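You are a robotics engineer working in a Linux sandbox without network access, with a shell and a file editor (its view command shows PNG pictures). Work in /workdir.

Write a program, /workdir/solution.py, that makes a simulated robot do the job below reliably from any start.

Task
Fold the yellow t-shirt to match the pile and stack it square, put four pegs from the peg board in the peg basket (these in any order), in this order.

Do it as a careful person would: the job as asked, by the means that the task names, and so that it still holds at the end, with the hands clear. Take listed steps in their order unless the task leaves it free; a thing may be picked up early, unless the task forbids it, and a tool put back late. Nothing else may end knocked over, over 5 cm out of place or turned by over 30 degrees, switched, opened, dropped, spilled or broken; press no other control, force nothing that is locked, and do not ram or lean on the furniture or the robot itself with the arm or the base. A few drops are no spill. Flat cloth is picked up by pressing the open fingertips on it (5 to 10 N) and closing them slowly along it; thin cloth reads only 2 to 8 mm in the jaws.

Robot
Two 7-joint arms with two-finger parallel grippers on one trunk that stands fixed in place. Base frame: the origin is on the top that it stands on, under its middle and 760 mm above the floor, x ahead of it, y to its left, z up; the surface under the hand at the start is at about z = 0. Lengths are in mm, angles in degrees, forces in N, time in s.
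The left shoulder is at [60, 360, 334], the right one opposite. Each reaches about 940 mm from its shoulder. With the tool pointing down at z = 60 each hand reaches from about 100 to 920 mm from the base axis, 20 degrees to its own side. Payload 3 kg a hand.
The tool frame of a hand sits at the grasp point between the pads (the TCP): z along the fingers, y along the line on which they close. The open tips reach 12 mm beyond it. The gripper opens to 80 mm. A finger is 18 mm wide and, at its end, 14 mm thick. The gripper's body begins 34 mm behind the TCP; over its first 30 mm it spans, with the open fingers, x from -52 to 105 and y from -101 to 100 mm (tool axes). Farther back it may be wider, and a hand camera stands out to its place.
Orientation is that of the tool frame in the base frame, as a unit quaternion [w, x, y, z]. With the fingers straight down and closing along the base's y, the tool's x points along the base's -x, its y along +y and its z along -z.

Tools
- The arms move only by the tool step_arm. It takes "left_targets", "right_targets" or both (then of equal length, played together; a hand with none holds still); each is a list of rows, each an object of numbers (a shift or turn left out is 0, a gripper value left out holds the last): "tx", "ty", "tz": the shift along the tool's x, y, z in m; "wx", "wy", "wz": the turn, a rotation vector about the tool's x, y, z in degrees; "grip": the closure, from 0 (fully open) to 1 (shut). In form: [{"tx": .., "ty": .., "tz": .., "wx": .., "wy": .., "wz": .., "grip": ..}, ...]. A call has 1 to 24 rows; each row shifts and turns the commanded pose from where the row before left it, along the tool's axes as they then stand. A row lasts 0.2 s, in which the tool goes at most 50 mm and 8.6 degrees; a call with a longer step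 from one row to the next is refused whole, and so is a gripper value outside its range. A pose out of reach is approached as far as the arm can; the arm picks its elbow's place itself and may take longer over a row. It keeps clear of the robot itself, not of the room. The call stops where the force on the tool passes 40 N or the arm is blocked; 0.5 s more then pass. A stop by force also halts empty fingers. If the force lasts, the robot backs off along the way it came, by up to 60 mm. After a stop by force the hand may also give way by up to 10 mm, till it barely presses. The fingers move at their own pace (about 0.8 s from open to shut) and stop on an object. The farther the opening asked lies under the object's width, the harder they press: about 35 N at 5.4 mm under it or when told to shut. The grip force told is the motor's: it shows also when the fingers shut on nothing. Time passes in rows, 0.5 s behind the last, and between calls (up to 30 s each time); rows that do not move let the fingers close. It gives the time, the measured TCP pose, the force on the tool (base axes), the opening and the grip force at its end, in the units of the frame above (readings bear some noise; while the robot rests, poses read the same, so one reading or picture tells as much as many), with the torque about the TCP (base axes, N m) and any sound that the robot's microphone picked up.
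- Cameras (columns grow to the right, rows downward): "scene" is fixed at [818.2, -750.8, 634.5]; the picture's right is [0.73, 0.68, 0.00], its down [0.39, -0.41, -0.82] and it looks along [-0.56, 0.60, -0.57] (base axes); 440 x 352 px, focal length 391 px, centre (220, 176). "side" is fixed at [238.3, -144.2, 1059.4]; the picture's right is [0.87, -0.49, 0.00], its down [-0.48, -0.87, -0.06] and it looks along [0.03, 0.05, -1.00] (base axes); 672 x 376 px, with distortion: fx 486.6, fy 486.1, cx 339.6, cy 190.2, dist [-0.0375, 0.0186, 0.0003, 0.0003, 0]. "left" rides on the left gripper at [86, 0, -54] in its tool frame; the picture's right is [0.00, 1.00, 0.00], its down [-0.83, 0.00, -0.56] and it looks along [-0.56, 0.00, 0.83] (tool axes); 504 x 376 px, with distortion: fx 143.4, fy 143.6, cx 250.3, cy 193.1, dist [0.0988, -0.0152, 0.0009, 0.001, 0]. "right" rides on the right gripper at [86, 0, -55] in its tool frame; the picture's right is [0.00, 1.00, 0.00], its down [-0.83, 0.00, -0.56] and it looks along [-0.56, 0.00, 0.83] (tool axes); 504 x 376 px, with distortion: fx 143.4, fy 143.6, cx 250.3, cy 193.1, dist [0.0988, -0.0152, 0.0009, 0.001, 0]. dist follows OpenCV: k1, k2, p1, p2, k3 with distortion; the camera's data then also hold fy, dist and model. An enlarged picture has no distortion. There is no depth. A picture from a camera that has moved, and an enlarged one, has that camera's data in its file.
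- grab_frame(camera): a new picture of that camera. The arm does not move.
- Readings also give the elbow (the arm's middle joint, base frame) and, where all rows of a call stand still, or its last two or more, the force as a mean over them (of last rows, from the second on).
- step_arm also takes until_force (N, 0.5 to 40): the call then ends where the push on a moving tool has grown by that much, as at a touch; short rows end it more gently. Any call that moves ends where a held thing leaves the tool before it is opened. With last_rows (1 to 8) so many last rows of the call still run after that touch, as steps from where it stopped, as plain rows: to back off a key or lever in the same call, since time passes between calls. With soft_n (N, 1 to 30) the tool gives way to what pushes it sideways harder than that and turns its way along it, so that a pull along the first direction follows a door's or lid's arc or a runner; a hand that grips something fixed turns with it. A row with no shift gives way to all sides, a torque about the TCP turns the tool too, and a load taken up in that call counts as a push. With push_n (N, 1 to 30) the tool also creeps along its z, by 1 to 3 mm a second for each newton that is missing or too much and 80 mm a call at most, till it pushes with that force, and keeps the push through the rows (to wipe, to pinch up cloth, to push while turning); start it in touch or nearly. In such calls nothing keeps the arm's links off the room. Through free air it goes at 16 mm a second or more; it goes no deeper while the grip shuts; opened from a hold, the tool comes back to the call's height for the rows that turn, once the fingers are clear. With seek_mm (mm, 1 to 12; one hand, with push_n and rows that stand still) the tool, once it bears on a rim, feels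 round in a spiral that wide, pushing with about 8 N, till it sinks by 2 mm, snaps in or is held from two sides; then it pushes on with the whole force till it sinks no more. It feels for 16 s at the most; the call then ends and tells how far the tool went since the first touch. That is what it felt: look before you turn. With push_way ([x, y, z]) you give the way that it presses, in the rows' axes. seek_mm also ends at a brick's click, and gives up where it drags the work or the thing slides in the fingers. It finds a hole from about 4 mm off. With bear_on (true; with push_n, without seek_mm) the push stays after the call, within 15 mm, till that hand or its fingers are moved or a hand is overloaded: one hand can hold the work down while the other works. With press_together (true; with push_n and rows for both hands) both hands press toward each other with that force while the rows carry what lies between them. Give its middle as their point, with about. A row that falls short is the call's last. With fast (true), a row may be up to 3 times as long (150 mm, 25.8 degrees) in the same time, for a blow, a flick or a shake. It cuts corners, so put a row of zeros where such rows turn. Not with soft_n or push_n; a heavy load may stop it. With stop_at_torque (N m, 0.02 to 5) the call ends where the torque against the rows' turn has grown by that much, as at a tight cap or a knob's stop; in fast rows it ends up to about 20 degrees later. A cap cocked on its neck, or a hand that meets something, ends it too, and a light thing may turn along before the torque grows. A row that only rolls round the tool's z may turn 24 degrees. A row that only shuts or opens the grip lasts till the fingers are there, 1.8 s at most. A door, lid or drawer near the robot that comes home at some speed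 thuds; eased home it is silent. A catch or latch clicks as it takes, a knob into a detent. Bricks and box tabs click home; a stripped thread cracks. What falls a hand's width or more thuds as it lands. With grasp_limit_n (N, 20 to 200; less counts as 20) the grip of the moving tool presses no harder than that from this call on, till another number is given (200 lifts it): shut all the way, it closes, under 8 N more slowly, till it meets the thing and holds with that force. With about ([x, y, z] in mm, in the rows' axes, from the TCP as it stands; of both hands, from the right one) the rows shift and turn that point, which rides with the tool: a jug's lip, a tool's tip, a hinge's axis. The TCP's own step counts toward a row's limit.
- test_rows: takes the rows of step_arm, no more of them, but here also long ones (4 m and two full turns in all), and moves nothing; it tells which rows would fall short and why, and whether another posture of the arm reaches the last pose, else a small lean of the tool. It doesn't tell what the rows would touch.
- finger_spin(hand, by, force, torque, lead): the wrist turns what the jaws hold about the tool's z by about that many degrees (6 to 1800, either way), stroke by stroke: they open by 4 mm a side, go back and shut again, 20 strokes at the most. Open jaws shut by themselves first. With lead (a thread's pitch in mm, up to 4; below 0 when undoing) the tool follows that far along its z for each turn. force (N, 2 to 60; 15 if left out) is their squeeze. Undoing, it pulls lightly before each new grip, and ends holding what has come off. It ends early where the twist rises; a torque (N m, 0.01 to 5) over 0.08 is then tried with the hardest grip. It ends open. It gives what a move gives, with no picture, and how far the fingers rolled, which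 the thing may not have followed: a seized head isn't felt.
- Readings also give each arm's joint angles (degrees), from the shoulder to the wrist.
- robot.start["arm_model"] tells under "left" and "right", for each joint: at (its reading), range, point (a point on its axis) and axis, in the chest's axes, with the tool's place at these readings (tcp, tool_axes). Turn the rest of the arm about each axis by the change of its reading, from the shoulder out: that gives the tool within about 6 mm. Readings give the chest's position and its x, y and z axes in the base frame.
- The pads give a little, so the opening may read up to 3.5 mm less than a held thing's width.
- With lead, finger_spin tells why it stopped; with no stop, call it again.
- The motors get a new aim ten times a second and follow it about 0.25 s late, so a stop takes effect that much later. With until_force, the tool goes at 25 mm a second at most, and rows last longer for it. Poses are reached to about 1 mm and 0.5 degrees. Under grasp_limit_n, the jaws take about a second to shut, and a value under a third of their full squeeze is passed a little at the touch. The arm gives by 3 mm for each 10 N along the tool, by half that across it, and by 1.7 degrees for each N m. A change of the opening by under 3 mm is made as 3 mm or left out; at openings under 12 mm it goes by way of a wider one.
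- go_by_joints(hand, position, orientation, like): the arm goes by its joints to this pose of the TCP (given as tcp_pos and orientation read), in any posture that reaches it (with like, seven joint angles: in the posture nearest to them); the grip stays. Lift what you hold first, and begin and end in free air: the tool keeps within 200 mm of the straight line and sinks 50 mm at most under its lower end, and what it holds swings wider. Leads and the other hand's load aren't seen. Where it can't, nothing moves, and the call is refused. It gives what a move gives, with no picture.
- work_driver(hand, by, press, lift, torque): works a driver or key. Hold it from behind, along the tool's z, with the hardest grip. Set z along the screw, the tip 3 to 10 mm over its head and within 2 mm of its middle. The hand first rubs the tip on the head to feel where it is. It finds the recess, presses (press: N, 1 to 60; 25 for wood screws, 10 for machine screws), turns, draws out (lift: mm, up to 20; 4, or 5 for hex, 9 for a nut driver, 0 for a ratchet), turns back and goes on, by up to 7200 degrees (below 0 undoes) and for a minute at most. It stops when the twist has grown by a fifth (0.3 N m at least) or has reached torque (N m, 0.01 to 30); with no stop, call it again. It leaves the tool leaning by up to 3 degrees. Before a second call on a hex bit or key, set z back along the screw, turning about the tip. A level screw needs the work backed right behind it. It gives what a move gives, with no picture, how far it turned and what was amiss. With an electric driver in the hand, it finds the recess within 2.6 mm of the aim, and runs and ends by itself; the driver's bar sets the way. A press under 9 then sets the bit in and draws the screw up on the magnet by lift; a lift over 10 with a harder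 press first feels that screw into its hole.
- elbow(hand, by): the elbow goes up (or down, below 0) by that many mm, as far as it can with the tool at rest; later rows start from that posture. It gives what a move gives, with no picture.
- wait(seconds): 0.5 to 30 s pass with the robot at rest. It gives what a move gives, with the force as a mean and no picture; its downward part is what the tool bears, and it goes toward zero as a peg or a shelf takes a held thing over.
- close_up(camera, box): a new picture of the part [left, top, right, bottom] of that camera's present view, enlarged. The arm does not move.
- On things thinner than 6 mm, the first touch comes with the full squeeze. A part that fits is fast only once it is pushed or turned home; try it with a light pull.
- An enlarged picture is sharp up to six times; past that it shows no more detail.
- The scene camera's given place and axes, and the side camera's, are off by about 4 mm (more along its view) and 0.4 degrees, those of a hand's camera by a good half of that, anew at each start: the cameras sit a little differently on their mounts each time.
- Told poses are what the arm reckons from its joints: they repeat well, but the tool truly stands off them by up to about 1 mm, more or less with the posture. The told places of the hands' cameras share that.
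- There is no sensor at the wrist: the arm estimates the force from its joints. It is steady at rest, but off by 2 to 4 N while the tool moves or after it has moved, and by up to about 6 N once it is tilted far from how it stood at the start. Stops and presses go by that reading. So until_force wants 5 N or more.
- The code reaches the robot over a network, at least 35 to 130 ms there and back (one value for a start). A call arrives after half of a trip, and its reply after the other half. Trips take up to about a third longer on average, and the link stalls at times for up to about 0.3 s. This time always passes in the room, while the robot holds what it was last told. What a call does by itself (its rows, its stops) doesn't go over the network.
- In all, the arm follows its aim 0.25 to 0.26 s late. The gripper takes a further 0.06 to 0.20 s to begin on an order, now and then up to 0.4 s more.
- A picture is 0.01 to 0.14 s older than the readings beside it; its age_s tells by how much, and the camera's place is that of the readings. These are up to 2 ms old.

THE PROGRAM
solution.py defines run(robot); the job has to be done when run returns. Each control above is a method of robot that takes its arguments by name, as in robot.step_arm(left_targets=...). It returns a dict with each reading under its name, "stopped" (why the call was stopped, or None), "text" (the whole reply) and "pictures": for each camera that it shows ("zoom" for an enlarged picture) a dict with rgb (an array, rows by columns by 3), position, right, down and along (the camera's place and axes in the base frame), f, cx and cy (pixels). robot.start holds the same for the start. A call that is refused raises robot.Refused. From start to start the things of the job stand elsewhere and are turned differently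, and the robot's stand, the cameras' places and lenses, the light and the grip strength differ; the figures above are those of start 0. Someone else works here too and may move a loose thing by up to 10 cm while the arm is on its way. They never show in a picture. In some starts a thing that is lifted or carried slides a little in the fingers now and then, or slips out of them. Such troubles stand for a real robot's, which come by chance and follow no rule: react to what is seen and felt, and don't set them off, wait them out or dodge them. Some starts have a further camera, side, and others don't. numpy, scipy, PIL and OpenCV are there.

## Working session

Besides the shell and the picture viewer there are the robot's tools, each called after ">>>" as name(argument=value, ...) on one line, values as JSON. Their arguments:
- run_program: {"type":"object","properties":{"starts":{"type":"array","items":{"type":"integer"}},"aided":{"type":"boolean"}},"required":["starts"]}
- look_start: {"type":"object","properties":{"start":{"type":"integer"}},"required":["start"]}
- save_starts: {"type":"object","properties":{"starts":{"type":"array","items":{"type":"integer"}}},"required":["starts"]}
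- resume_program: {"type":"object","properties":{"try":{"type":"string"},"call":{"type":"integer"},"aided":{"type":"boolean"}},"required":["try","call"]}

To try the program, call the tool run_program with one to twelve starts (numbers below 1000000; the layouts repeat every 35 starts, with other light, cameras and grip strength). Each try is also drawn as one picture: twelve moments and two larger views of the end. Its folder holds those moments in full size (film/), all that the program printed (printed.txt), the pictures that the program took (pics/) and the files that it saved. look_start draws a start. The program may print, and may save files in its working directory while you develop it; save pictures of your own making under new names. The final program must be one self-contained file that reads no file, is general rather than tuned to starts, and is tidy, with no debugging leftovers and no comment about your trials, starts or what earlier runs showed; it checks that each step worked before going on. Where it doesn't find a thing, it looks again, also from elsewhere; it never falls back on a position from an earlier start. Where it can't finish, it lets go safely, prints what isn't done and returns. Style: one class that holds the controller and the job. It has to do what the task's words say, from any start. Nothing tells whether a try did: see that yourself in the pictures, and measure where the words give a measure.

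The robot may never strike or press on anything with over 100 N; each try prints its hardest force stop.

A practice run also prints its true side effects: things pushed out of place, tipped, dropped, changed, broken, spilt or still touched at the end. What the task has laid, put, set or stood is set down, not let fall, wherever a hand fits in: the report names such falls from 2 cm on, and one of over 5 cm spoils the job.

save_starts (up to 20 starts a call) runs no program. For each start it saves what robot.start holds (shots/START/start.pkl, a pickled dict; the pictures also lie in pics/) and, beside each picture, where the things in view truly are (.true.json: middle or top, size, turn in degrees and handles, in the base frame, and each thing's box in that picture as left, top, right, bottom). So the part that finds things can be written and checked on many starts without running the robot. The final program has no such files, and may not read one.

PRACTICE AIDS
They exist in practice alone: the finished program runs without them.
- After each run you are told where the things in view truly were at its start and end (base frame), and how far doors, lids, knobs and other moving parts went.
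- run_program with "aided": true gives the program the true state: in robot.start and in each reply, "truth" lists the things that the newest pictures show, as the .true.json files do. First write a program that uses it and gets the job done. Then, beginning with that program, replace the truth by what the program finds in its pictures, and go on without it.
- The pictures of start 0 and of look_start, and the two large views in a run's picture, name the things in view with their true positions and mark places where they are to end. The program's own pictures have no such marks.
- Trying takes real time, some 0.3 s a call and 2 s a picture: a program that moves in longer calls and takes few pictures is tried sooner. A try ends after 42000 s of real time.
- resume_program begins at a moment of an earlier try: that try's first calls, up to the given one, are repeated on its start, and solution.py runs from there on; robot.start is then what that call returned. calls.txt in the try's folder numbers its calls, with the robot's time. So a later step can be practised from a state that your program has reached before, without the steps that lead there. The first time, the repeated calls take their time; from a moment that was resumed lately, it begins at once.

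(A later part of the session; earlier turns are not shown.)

```bash
cd /workdir; for s in 0 1 2 4 5 6 7 8 9 10 11 21; do echo "== $s: $(grep variant runs/018_start$s/log.txt | cut -c1-90) $(grep -o '^\[ *[0-9]*' runs/018_start$s/log.txt | tail -1)"; grep -o 'keep [0-9]*_[a-z]*' runs/018_start$s/log.txt | sed 's/keep //' | grep -v -E 'pegs|close|recheck|stackr|half|oblique|final|hang|survey' | tr '\n' ' '; echo; grep -E 'TROUBLE|RESULT|collar end|    stack |    shape ' runs/018_start$s/log.txt | cut -c1-170; done
```

```text
== 0:     variant 0 {'attempts': 2, 'looks': 12, 'size': 36, 'out': 30} [3378
02_spread 03_hem 04_hem 05_flip 06_flip 07_strip 08_pile 09_packet 13_stack 
    shape [359.4, 35.9] -5.7 [424.4, 177.0] out 5.2
    shape [448.5, 26.9] -5.2 [210.2, 179.0] out 4.8
    collar end [88.0, 84.0]
    stack [6.2, -2.3] 1.0 [237.1, 183.8] edges 14.4 out [9.3, 10.6] red 2776.0 0.19
    RESULT True
== 1:     variant 1 {'slack': 76, 'share': 0.8, 'attempts': 2, 'looks': 12, 'size': 36, 'out': 3 [2994
02_spread 03_hem 04_flip 05_flip 06_strip 07_pile 08_packet 12_stack 
    shape [388.2, -39.3] -8.5 [422.4, 180.9] out 7.8
    shape [479.8, -53.5] -9.5 [211.9, 180.8] out 5.7
    collar end [82.0, 74.0]
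    stack [-0.9, 4.5] -1.5 [228.5, 183.6] edges 7.7 out [5.1, 7.3] red 2884.0 3.3
    RESULT True
    TROUBLE the peg is not in the jaws basket_pegs>take_peg
== 2:     variant 2 {'slack': 76, 'share': 0.8, 'attempts': 2, 'looks': 12, 'size': 36, 'out': 3 [6770
02_spread 03_hem 04_hem 05_hem 06_flip 07_flip 08_flip 09_flip 10_flip 11_flip 12_flip 13_flip 14_flip 15_strip 16_spread 17_spread 18_hem 19_hem 20_spread 21_hem 22_spread 23_spread 24_hem 25_flip 26_flip 27_strip 28_pile 29_packet 33_stack 
    shape [425.6, -9.5] -16.8 [414.0, 183.7] out 39.2
    TROUBLE the folded shirt is out of shape blaming>fold_shirt>fold_hem_up>take_near_end
    TROUBLE the cloth is not caught open_out>shake>lay_by_hem>hoist>pinch
    TROUBLE a hand cannot get to its place open_out>shake>lay_by_hem>hoist>pinch>travel
    TROUBLE stopped in row 5 (right hand): the force on the tool passed its limit at 50 N (the readings are from after the stop); the commanded pose is now the measured o
    TROUBLE an arm fell short of its goal open_out>shake>lay_by_hem>go>play
    TROUBLE the cloth is not caught open_out>shake>spread>hoist>pinch
    shape [394.7, -34.6] -13.1 [421.3, 188.2] out 10.1
    shape [480.3, -58.0] -11.1 [206.6, 188.8] out 5.1
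    collar end [86.0, 102.0]
    stack [10.8, -3.2] 5.5 [221.7, 193.0] edges 21.7 out [10.8, 13.9] red 2332.0 0.76
    RESULT False
== 4:     variant 4 {'slack': 96, 'share': 1.0, 'attempts': 2, 'looks': 12, 'size': 36, 'out': 3 [8962
02_spread 03_spread 04_hem 05_spread 06_hem 07_hem 08_hem 09_flip 10_flip 11_flip 12_flip 13_flip 14_flip 15_flip 16_flip 17_flip 18_flip 19_flip 20_strip 21_pile 22_packet 26_stack 30_spread 31_spread 32_spread 33_spread 34_hem 35_hem 36_hem 37_flip 38_flip 39_flip 40_strip 41_pile 42_packet 46_stack 
    TROUBLE stopped in row 4 (left hand): the held thing left the tool; the commanded pose is now the measured one open_out>shake>lay_by_hem>hoist>go>play
    shape [393.5, 9.2] -7.7 [380.9, 207.0] out 18.5
    shape [461.0, 7.2] 0.78 [221.8, 214.8] out 15.7
    collar end [122.0, 110.0]
    stack [-1.3, 3.2] -5.5 [227.8, 221.0] edges 32.2 out [11.7, 15.2] red 2848.0 15.9
    shape [371.5, 17.2] 10.4 [417.1, 201.6] out 15.9
    shape [457.3, 28.6] 8.9 [227.7, 206.3] out 6.6
    collar end [126.0, 118.0]
    stack [-5.8, 7.6] 7.0 [231.3, 228.1] edges 43.0 out [10.8, 15.1] red 2976.0 17.7
    RESULT False
== 5:     variant 5 {'slack': 76, 'share': 0.8, 'attempts': 2, 'looks': 12, 'size': 36, 'out': 3 [6477
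02_spread 03_spread 04_spread 05_spread 06_hem 07_flip 08_flip 09_flip 10_flip 11_strip 12_pile 13_packet 17_stack 21_spread 22_spread 23_spread 24_hem 25_flip 26_flip 27_flip 28_flip 29_flip 
    shape [389.8, -56.7] -16.3 [413.2, 174.5] out 19.8
    shape [469.0, -80.3] -16.3 [213.5, 181.0] out 17.4
    collar end [90.0, 76.0]
    stack [4.4, -2.8] -1.0 [237.3, 177.8] edges 12.6 out [10.7, 19.9] red 2492.0 16.2
    TROUBLE something is in the way of a hand fold_side>pinch
    TROUBLE something is in the way of a hand fold_side>pinch
    TROUBLE a side does not stay folded in blaming>fold_shirt>fold_side
    RESULT False
== 6:     variant 6 {'slack': 76, 'share': 0.8, 'attempts': 2, 'looks': 12, 'size': 36, 'out': 3 [7047
02_spread 03_hem 04_hem 05_hem 06_flip 07_flip 08_strip 09_pile 10_packet 14_stack 18_spread 19_spread 20_spread 21_hem 22_hem 23_hem 24_flip 25_flip 26_strip 27_pile 28_packet 32_stack 
    shape [390.9, -39.4] -5.0 [401.3, 193.8] out 22.5
    shape [471.7, -44.3] -3.5 [212.8, 195.5] out 20.5
    collar end [110.0, 80.0]
    stack [2.2, -0.4] 3.0 [222.0, 203.5] edges 15.8 out [10.7, 16.3] red 2408.0 14.6
    TROUBLE the cloth is not caught open_out>shake>spread>hoist>pinch
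    shape [392.6, -24.3] -7.0 [418.2, 200.0] out 19.8
    shape [484.3, -34.1] -5.5 [222.9, 204.1] out 19.0
    collar end [100.0, 116.0]
    stack [4.0, 0.8] 0.0 [244.5, 210.7] edges 14.3 out [12.6, 16.1] red 2892.0 20.0
    RESULT False
== 7:     variant 7 {'attempts': 2, 'looks': 12, 'size': 36, 'out': 30} [6515
02_spread 03_hem 04_hem 05_hem 06_flip 07_flip 08_flip 09_strip 10_pile 11_packet 15_stack 19_spread 20_spread 21_spread 22_spread 23_spread 24_hem 25_hem 26_flip 27_flip 28_strip 29_pile 30_packet 34_stack 
    TROUBLE the cloth is not caught fold_side>pinch
    shape [385.8, -33.7] -7.4 [405.4, 188.9] out 5.5
    shape [467.0, -40.3] -4.9 [216.0, 190.8] out 7.9
    collar end [96.0, 88.0]
    stack [0.09, -1.03] 0.5 [234.7, 187.8] edges 6.3 out [12.7, 7.2] red 2892.0 21.9
    TROUBLE a hand cannot get to its place open_out>shake>spread>hoist>pinch>travel
    TROUBLE stopped in row 13 (left hand): the arm was blocked (arm near the other arm); the commanded pose is now the measured one open_out>shake>spread>hoist>pinch>trav
    shape [398.2, -29.4] -6.2 [415.9, 192.2] out 25.4
    shape [487.6, -39.3] -6.7 [205.1, 203.7] out 15.6
    collar end [120.0, 94.0]
    stack [-2.1, -0.4] -8.5 [223.4, 207.8] edges 27.7 out [14.8, 21.0] red 2580.0 24.7
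    RESULT False
== 8:     variant 8 {'attempts': 2, 'looks': 12, 'size': 36, 'out': 30} [3634
02_spread 03_hem 04_hem 05_flip 06_flip 07_strip 08_pile 09_packet 13_stack 
    shape [389.7, -22.4] -10.3 [424.7, 183.6] out 4.5
    shape [478.1, -37.5] -9.8 [212.4, 181.3] out 4.4
    collar end [84.0, 82.0]
    stack [4.6, -2.1] 2.5 [226.2, 185.2] edges 9.7 out [13.9, 8.1] red 2596.0 5.3
    RESULT True
== 9:     variant 9 {'slack': 76, 'share': 0.8, 'attempts': 2, 'looks': 12, 'size': 36, 'out': 3 [8942
02_spread 03_spread 04_hem 05_hem 06_hem 07_flip 08_flip 09_strip 10_pile 11_packet 15_stack 19_spread 20_spread 21_spread 22_spread 23_spread 24_hem 25_spread 26_spread 27_hem 28_hem 29_flip 30_flip 31_strip 32_pile 33_packet 37_stack 
    TROUBLE stopped in row 5 (right hand): the force on the tool passed its limit at 40 N (the readings are from after the stop); the commanded pose is now the measured o
    shape [360.6, 26.7] -3.0 [387.9, 190.6] out 18.7
    shape [438.3, 24.1] -3.5 [201.5, 203.2] out 22.0
    collar end [108.0, 100.0]
    stack [-12.0, 3.9] -14.0 [215.2, 217.2] edges 45.8 out [16.7, 20.3] red 1736.0 15.0
    TROUBLE stopped in row 5 (left hand): the held thing left the tool; the commanded pose is now the measured one open_out>shake>spread>go>play
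    TROUBLE an arm fell short of its goal open_out>shake>lay_by_hem>hoist>go>play
    shape [364.2, 57.1] 5.4 [420.3, 179.7] out 17.7
    shape [451.9, 61.6] 4.9 [231.6, 183.7] out 8.9
    collar end [94.0, 112.0]
    stack [3.9, -3.9] -1.0 [242.0, 193.9] edges 14.6 out [14.0, 15.6] red 3124.0 7.4
    RESULT False
== 10:     variant 10 {'slack': 96, 'share': 1.0, 'attempts': 2, 'looks': 12, 'size': 36, 'out':  [4875
02_spread 03_spread 04_spread 05_spread 06_hem 07_hem 08_flip 09_flip 10_flip 11_flip 12_flip 13_strip 14_pile 15_packet 19_stack 
    TROUBLE something is in the way of a hand fold_side>pinch
    TROUBLE something is in the way of a hand fold_side>pinch
    shape [398.5, 14.4] -8.9 [419.5, 192.3] out 6.6
    shape [489.0, 1.1] -8.4 [228.3, 194.4] out 5.7
    collar end [116.0, 78.0]
    stack [7.2, 9.7] -1.5 [244.6, 196.4] edges 20.1 out [7.3, 12.9] red 2988.0 2.9
    RESULT True
    TROUBLE an arm fell short of its goal basket_pegs>take_peg>go>play
    TROUBLE stopped in row 10 (right hand): the force on the tool passed its limit at 40 N (the readings are from after the stop); the commanded pose is now the measured 
    TROUBLE an arm fell short of its goal basket_pegs>take_peg>go>play
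== 11:     variant 11 {'slack': 76, 'share': 0.8, 'attempts': 2, 'looks': 12, 'size': 36, 'out':  [4962
02_spread 03_spread 04_hem 05_spread 06_spread 07_hem 08_hem 09_hem 10_flip 11_flip 12_strip 13_pile 14_packet 18_stack 
    TROUBLE a hand cannot get to its place open_out>shake>lay_by_hem>hoist>pinch>travel
    shape [376.5, -30.1] -15.2 [417.8, 202.8] out 16.3
    shape [462.2, -47.0] -9.7 [211.0, 207.4] out 9.9
    collar end [106.0, 114.0]
    stack [6.3, -1.7] 0.5 [227.9, 202.1] edges 11.7 out [11.4, 12.0] red 2864.0 1.13
    RESULT True
    TROUBLE stopped in row 11 (right hand): the force on the tool passed its limit at 40 N (the readings are from after the stop); the commanded pose is now the measured 
== 21:     variant 21 {'slack': 96, 'share': 1.0, 'attempts': 2, 'looks': 12, 'size': 36, 'out':  [6627
02_spread 03_hem 04_hem 05_flip 06_flip 07_flip 08_flip 09_flip 10_spread 11_hem 12_hem 13_hem 14_hem 15_spread 16_hem 17_hem 18_flip 19_flip 20_flip 21_flip 22_flip 
    TROUBLE stopped in row 5 (right hand): the force on the tool passed its limit at 47 N (the readings are from after the stop); the commanded pose is now the measured o
    TROUBLE a side does not stay folded in blaming>fold_shirt>fold_side
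    TROUBLE a side does not stay folded in blaming>fold_shirt>fold_side
    RESULT False
```

```bash
cd /workdir; cat mo3.py mo2.py tmp/st.py | head -70; python3 mo3.py 018 0.62 8 'spread,hem,flip,strip,packet' 2 5
```

```text
import sys,glob,cv2,numpy as np,os
# usage: mo3.py run scale columns pattern starts...   wrapped
run,sc,n,pat=sys.argv[1],float(sys.argv[2]),int(sys.argv[3]),sys.argv[4].split(','); ims=[]
for s in sys.argv[5:]:
    for f in sorted(glob.glob(f'runs/{run}_start{s}/[0-9]*.jpg')):
        k=os.path.basename(f)[:-4]
        if not any(k.split('_')[1]==p for p in pat): continue
        im=cv2.resize(cv2.imread(f),(int(310*sc),int(320*sc)),interpolation=cv2.INTER_AREA); cv2.putText(im,f'{s} {k}',(3,12),0,.45,(0,255,0),1); ims.append(im)
while len(ims)%n: ims.append(np.zeros_like(ims[0]))
cv2.imwrite('tmp/o.jpg',np.vstack([np.hstack(ims[i:i+n]) for i in range(0,len(ims),n)]))
import sys,glob,cv2,numpy as np,os
# usage: mo2.py run scale pattern starts...   one row a start
run,sc,pat=sys.argv[1],float(sys.argv[2]),sys.argv[3].split(','); rows=[]
for s in sys.argv[4:]:
    ims=[]
    for f in sorted(glob.glob(f'runs/{run}_start{s}/[0-9]*.jpg')):
        n=os.path.basename(f)[:-4]
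        if not any(n[3:].startswith(p) for p in pat): continue
        im=cv2.imread(f); im=cv2.resize(im,None,fx=sc*320/im.shape[0],fy=sc*320/im.shape[0],interpolation=cv2.INTER_AREA); cv2.putText(im,f'{s} {n}',(3,12),0,.45,(0,255,0),1); ims.append(im)
    if ims: rows.append(np.hstack(ims))
w=max(r.shape[1] for r in rows)
cv2.imwrite('tmp/o.jpg',np.vstack([cv2.copyMakeBorder(r,0,0,0,w-r.shape[1],0) for r in rows]))
# stack plans in the pile's own frame, with the true pile outline
import sys,glob,pickle,numpy as np,cv2
exec(open('/workdir/src/a_geo.py').read())
run=sys.argv[1]; ims=[]; S=float(sys.argv[2])
for s in sys.argv[3:]:
  for f in sorted(glob.glob(f'runs/{run}_start{s}/*_stack.pkl')):
    d=pickle.load(open(f,'rb')); T={t['name'][:11]:t for t in d['truth'] or []}
    b=T.get('folded blue'); c,w=(np.array(b['centre'][:2]),wrap(b['yaw']-90,0,180)) if b else d['pile']
    g=c+patch((0,0),160,1/S)@axes(w); im=np.ascontiguousarray(flatten(d['pic'],66,g)[0].astype(np.uint8)[:,:,::-1])
    px=lambda p:tuple(int(x) for x in (np.array(p)+160)*S)
    cv2.rectangle(im,px((-114.5,-94.5)),px((114.5,94.5)),(255,255,255),1)
    y=T.get('yellow t-sh')
    if y:
        F=lambda p:(np.array(p[:2])-c)@axes(w).T
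        for p,k in zip(y['own_corners']+[y['neck']],[(0,0,255),(0,0,255),(0,255,0),(0,255,0),(255,255,255)]): cv2.circle(im,px(F(p)),3,k,-1)
        cv2.polylines(im,[np.array([px(F(p)) for p in y['corners']])],True,(255,0,255),1)
        print(s,'hem',[[*F(p).round().astype(int).tolist(),int(p[2])] for p in y['own_corners'][:2]],'neck',F(y['neck']).round(),y['neck'][2],'corners',[[*F(p).round().astype(int).tolist(),int(p[2])] for p in y['corners']],'top',y['top_z'])
    im=np.ascontiguousarray(im[::-1]); cv2.putText(im,s+' '+f[-12:-10],(4,16),0,.55,(0,255,0),1); ims.append(im)
while len(ims)%4: ims.append(np.zeros_like(ims[0]))
cv2.imwrite('tmp/o.jpg',np.vstack([np.hstack(ims[i:i+4]) for i in range(0,len(ims),4)]))
```

View /workdir/tmp/o.jpg

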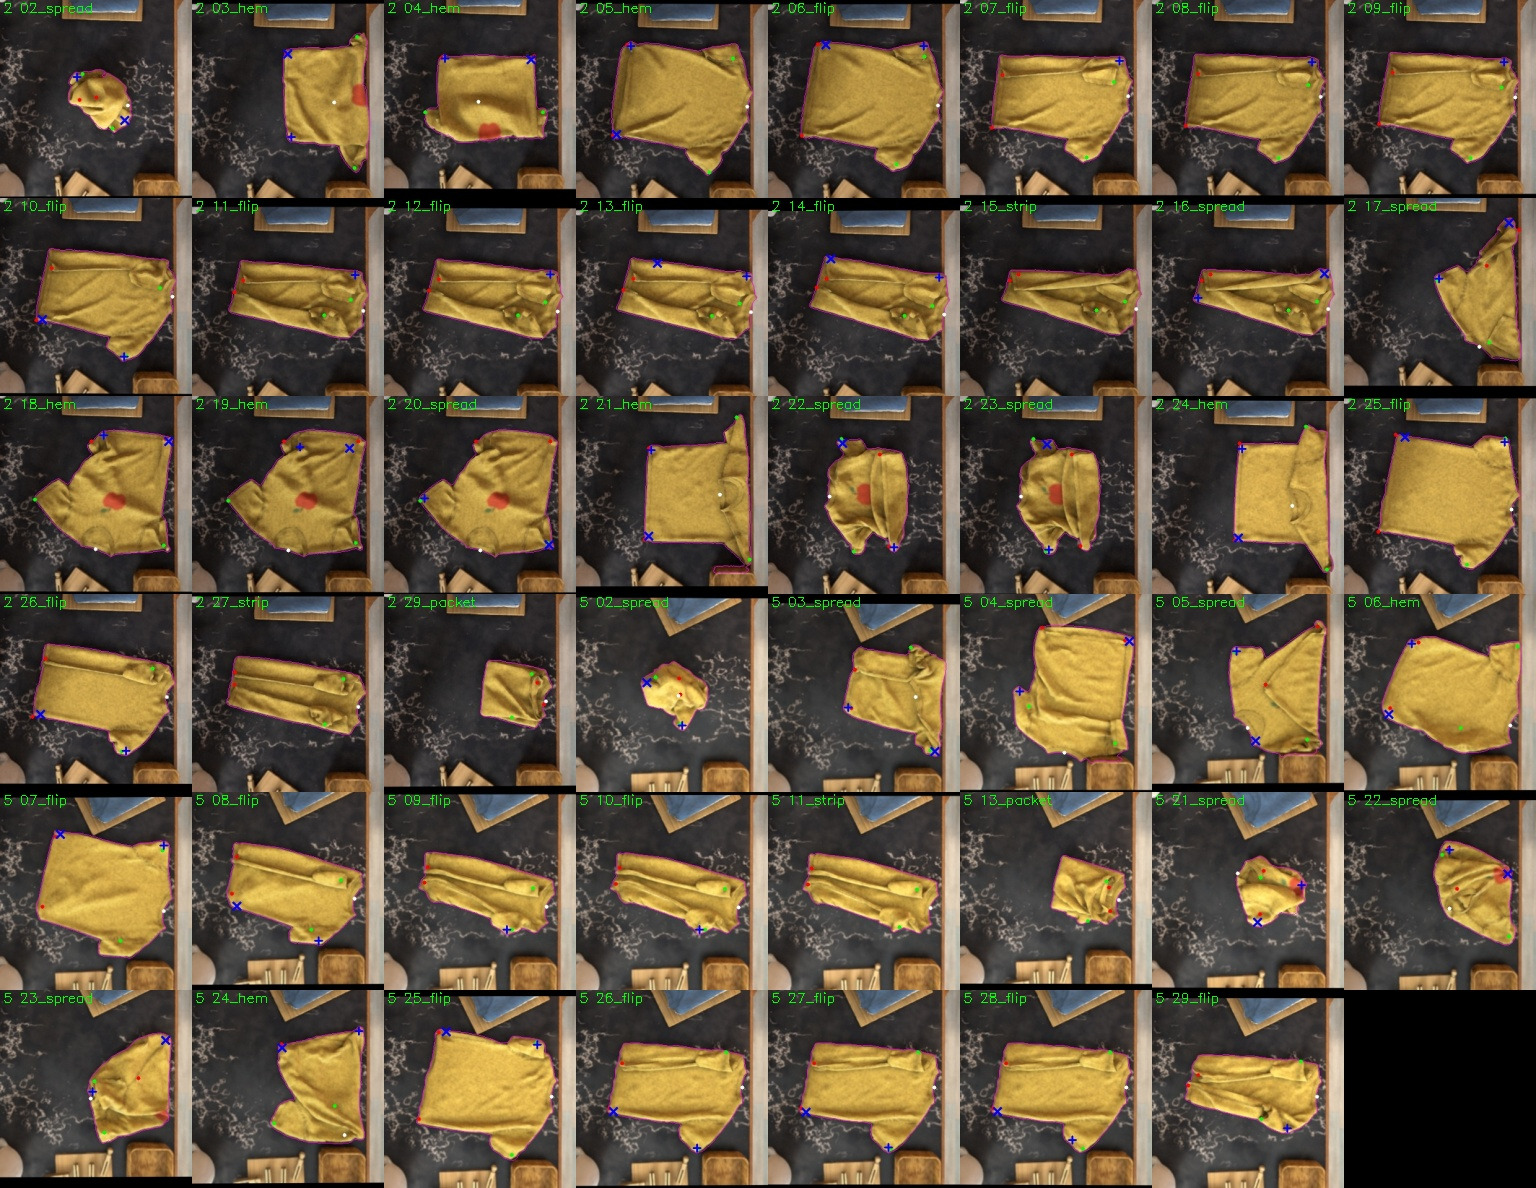

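```bash
cd /workdir; python3 mo3.py 018 0.62 8 'spread,hem,flip,strip,packet' 4 6; cp tmp/o.jpg tmp/o1.jpg; python3 mo3.py 018 0.62 8 'spread,hem,flip,strip,packet' 7 9; cp tmp/o.jpg tmp/o2.jpg; python3 mo3.py 018 0.62 8 'spread,hem,flip,strip,packet' 10 11 21; cp tmp/o.jpg tmp/o3.jpg
```

```text
(no output)
```

View /workdir/tmp/o1.jpg

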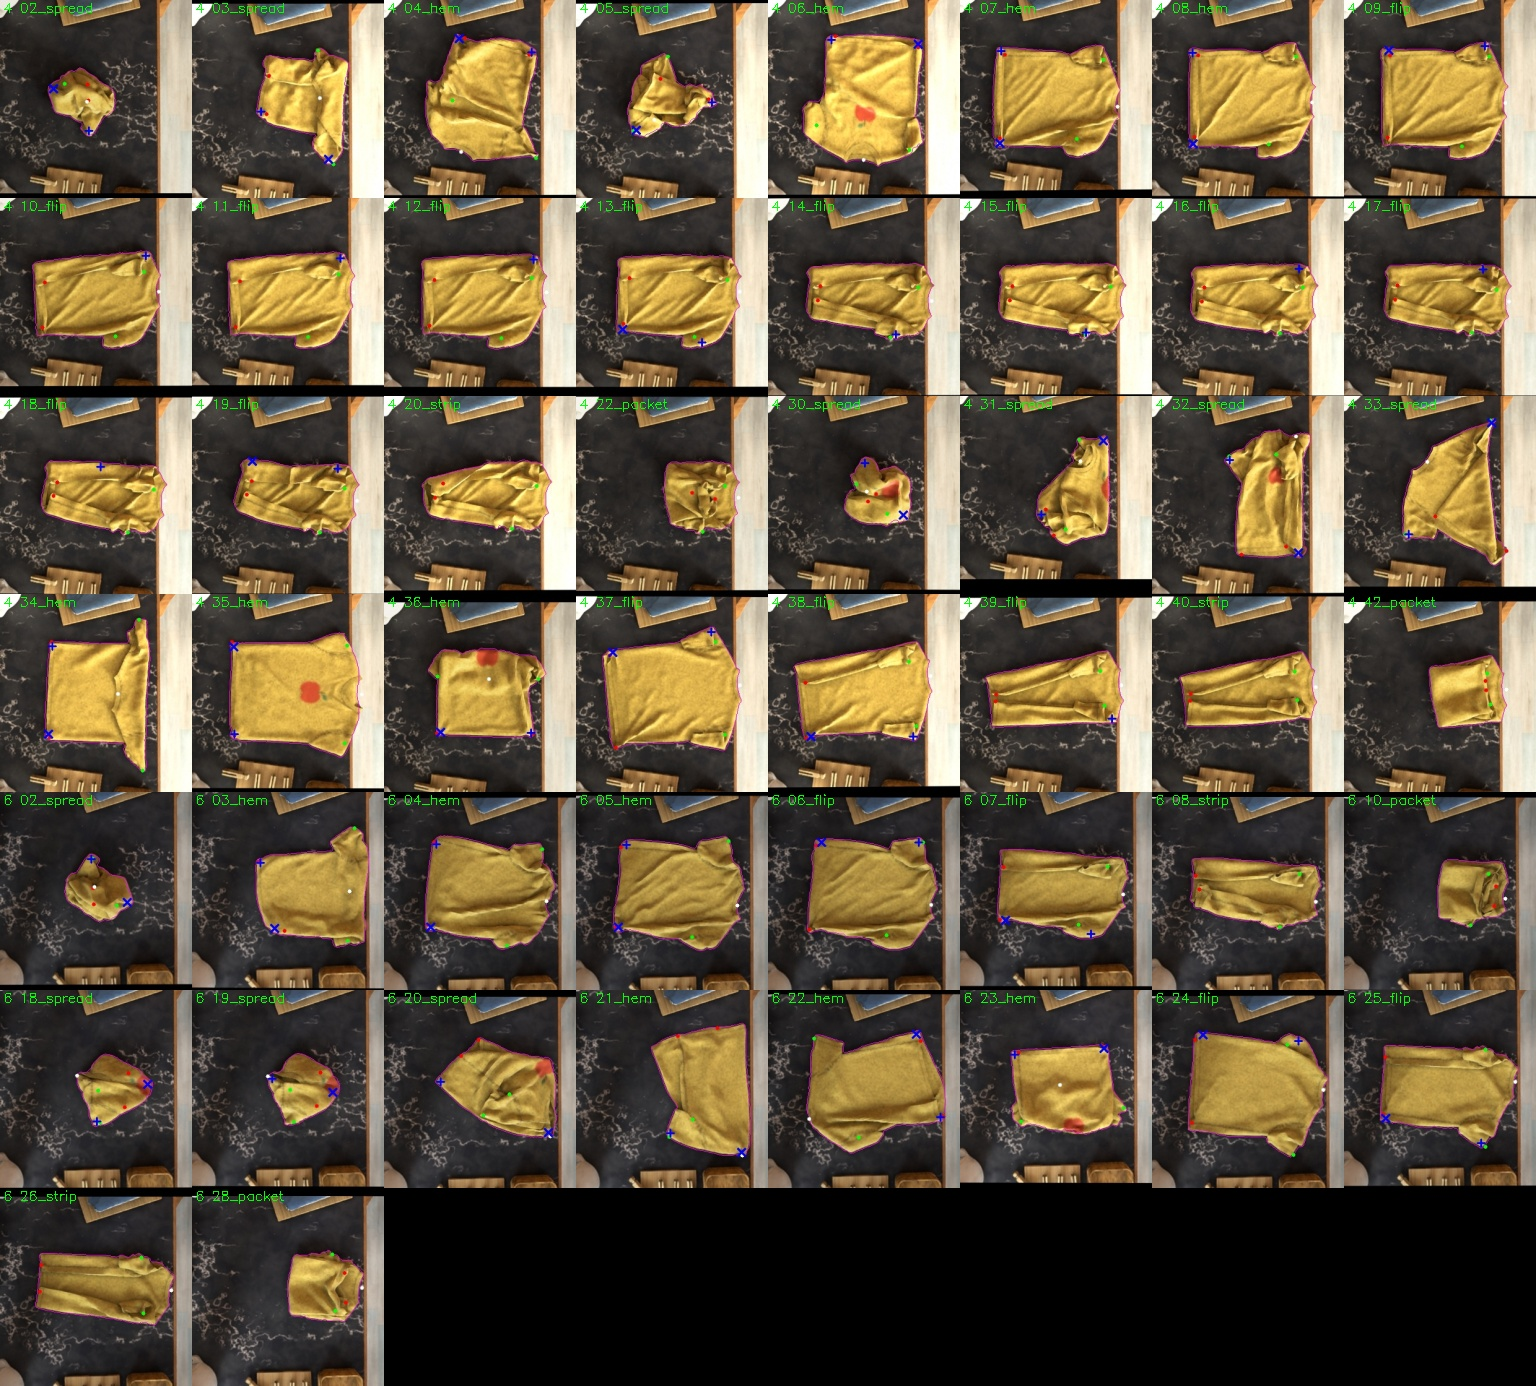

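View /workdir/tmp/o2.jpg

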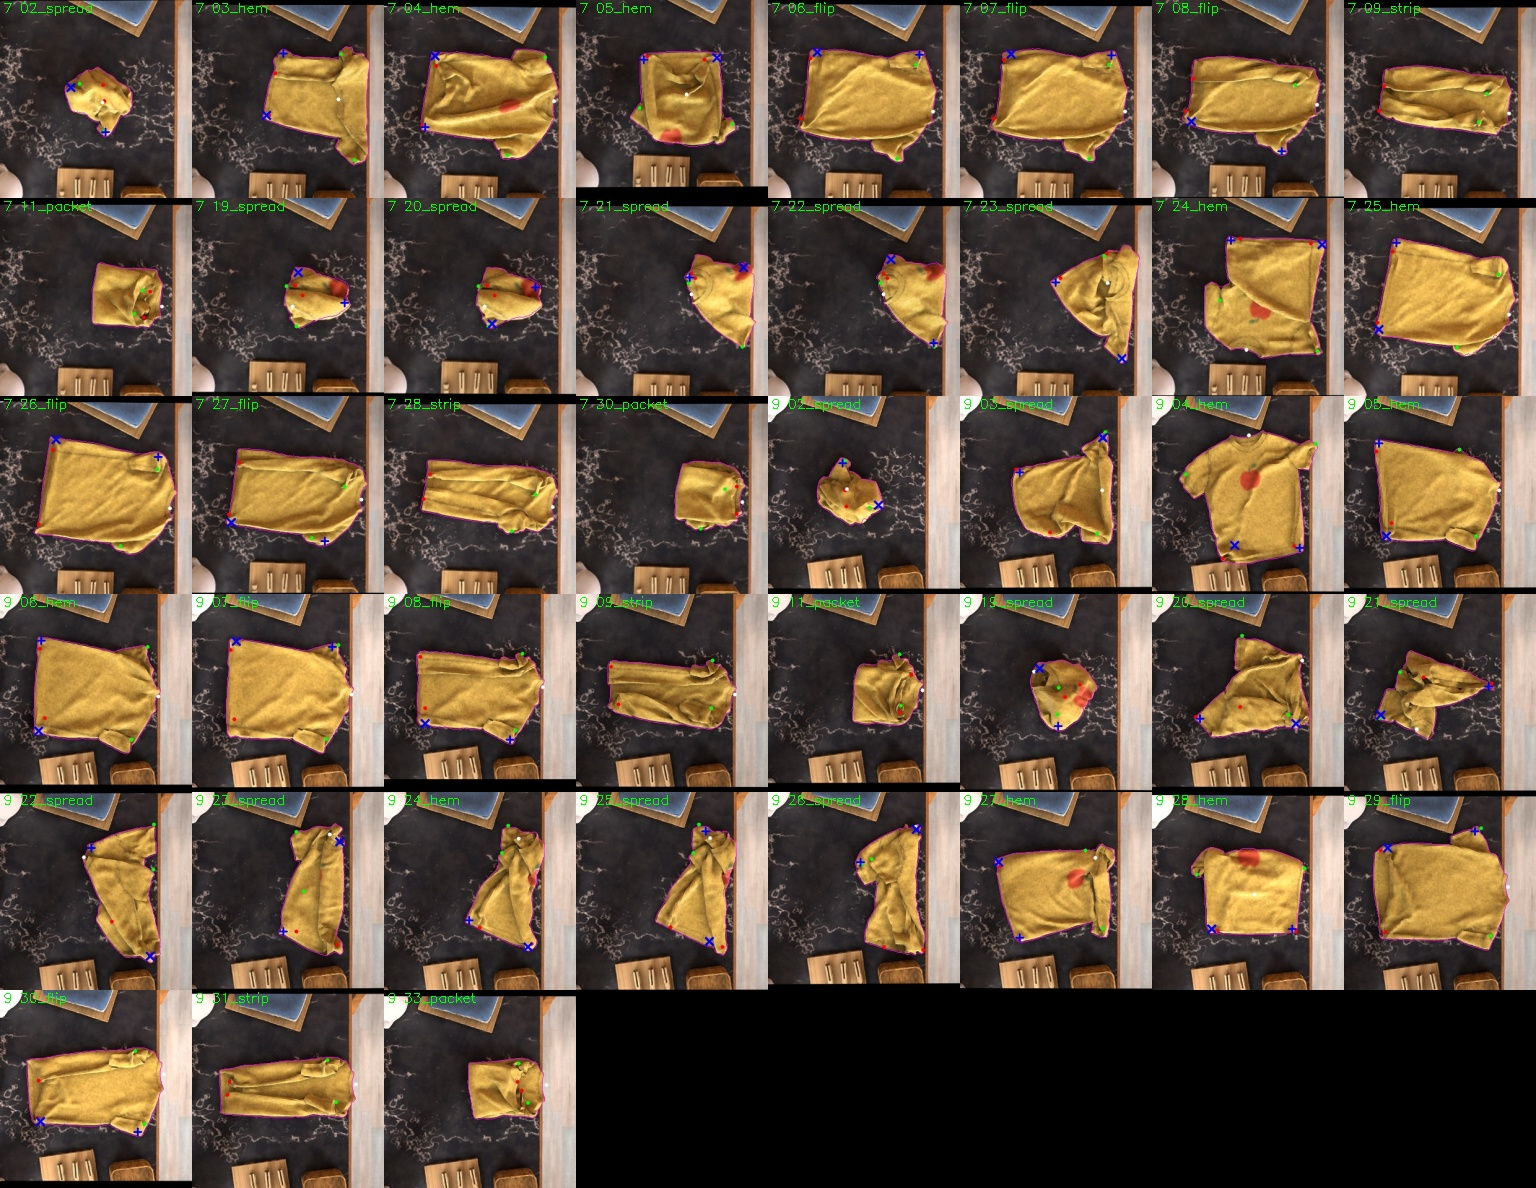

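View /workdir/tmp/o3.jpg

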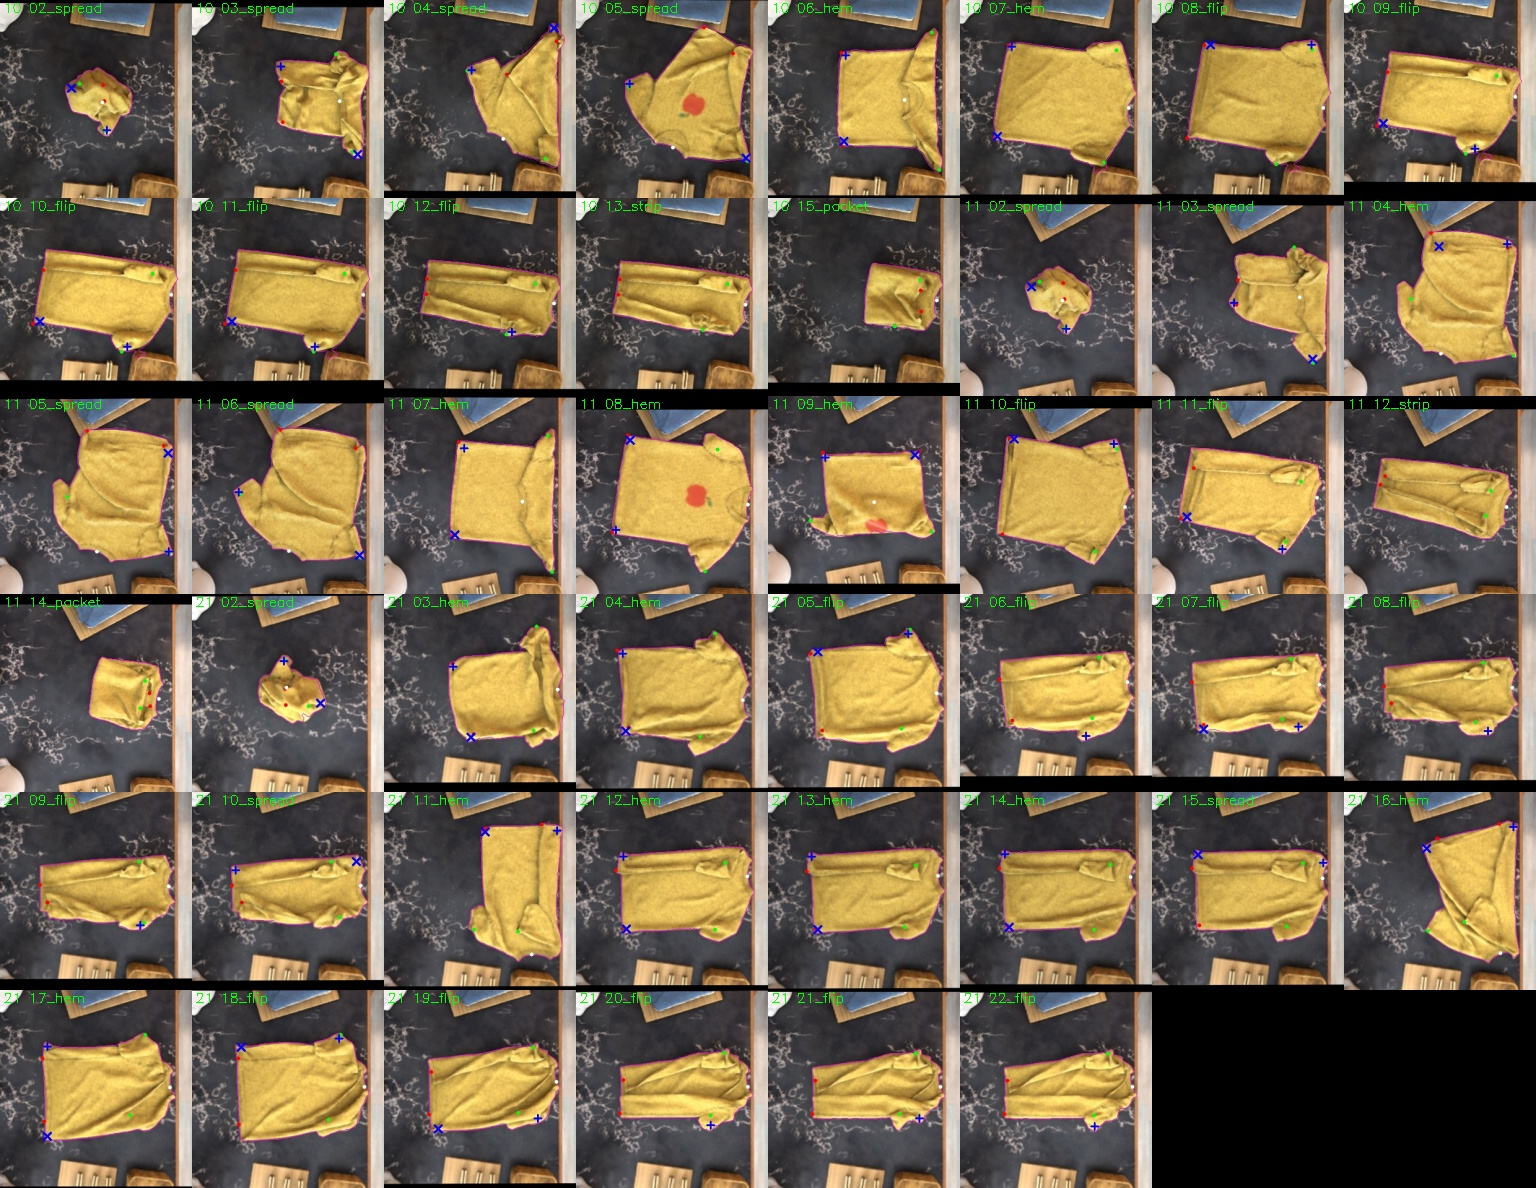

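```bash
cd /workdir; python3 tmp/st.py 018 1.0 0 1 8 10 11 2 5 6 7 9 | cut -c1-60,61-200 | sed 's/corners.*top/top/'
```

```text
0 hem [[-25, -59, 65], [-21, 38, 63]] neck [-113.    6.] 54.0 top 92.0
1 hem [[-53, -40, 56], [-36, 58, 60]] neck [-117.   13.] 49.0 top 95.0
8 hem [[-33, -63, 59], [-37, 52, 61]] neck [-114.  -11.] 52.0 top 99.0
10 hem [[2, -75, 57], [14, 81, 55]] neck [-122.    7.] 45.0 top 92.0
11 hem [[-42, -49, 62], [-38, 33, 55]] neck [-108.    1.] 53.0 top 89.0
2 hem [[-47, -55, 56], [-15, 46, 59]] neck [-99. -21.] 53.0 top 101.0
5 hem [[-30, -78, 55], [-16, 55, 57]] neck [-113.   14.] 53.0 top 98.0
6 hem [[-24, -78, 53], [-31, 49, 57]] neck [-111.  -21.] 53.0 top 96.0
6 hem [[9, -59, 56], [3, 98, 50]] neck [-129.    5.] 39.0 top 96.0
7 hem [[-6, -81, 53], [-30, 39, 57]] neck [-123.  -28.] 44.0 top 96.0
7 hem [[-26, -73, 53], [-19, 42, 53]] neck [-120.   -3.] 45.0 top 100.0
9 hem [[-33, -45, 53], [-18, 93, 54]] neck [-130.   48.] 47.0 top 99.0
9 hem [[-17, -33, 53], [17, 61, 56]] neck [-128.   -7.] 29.0 top 92.0
```

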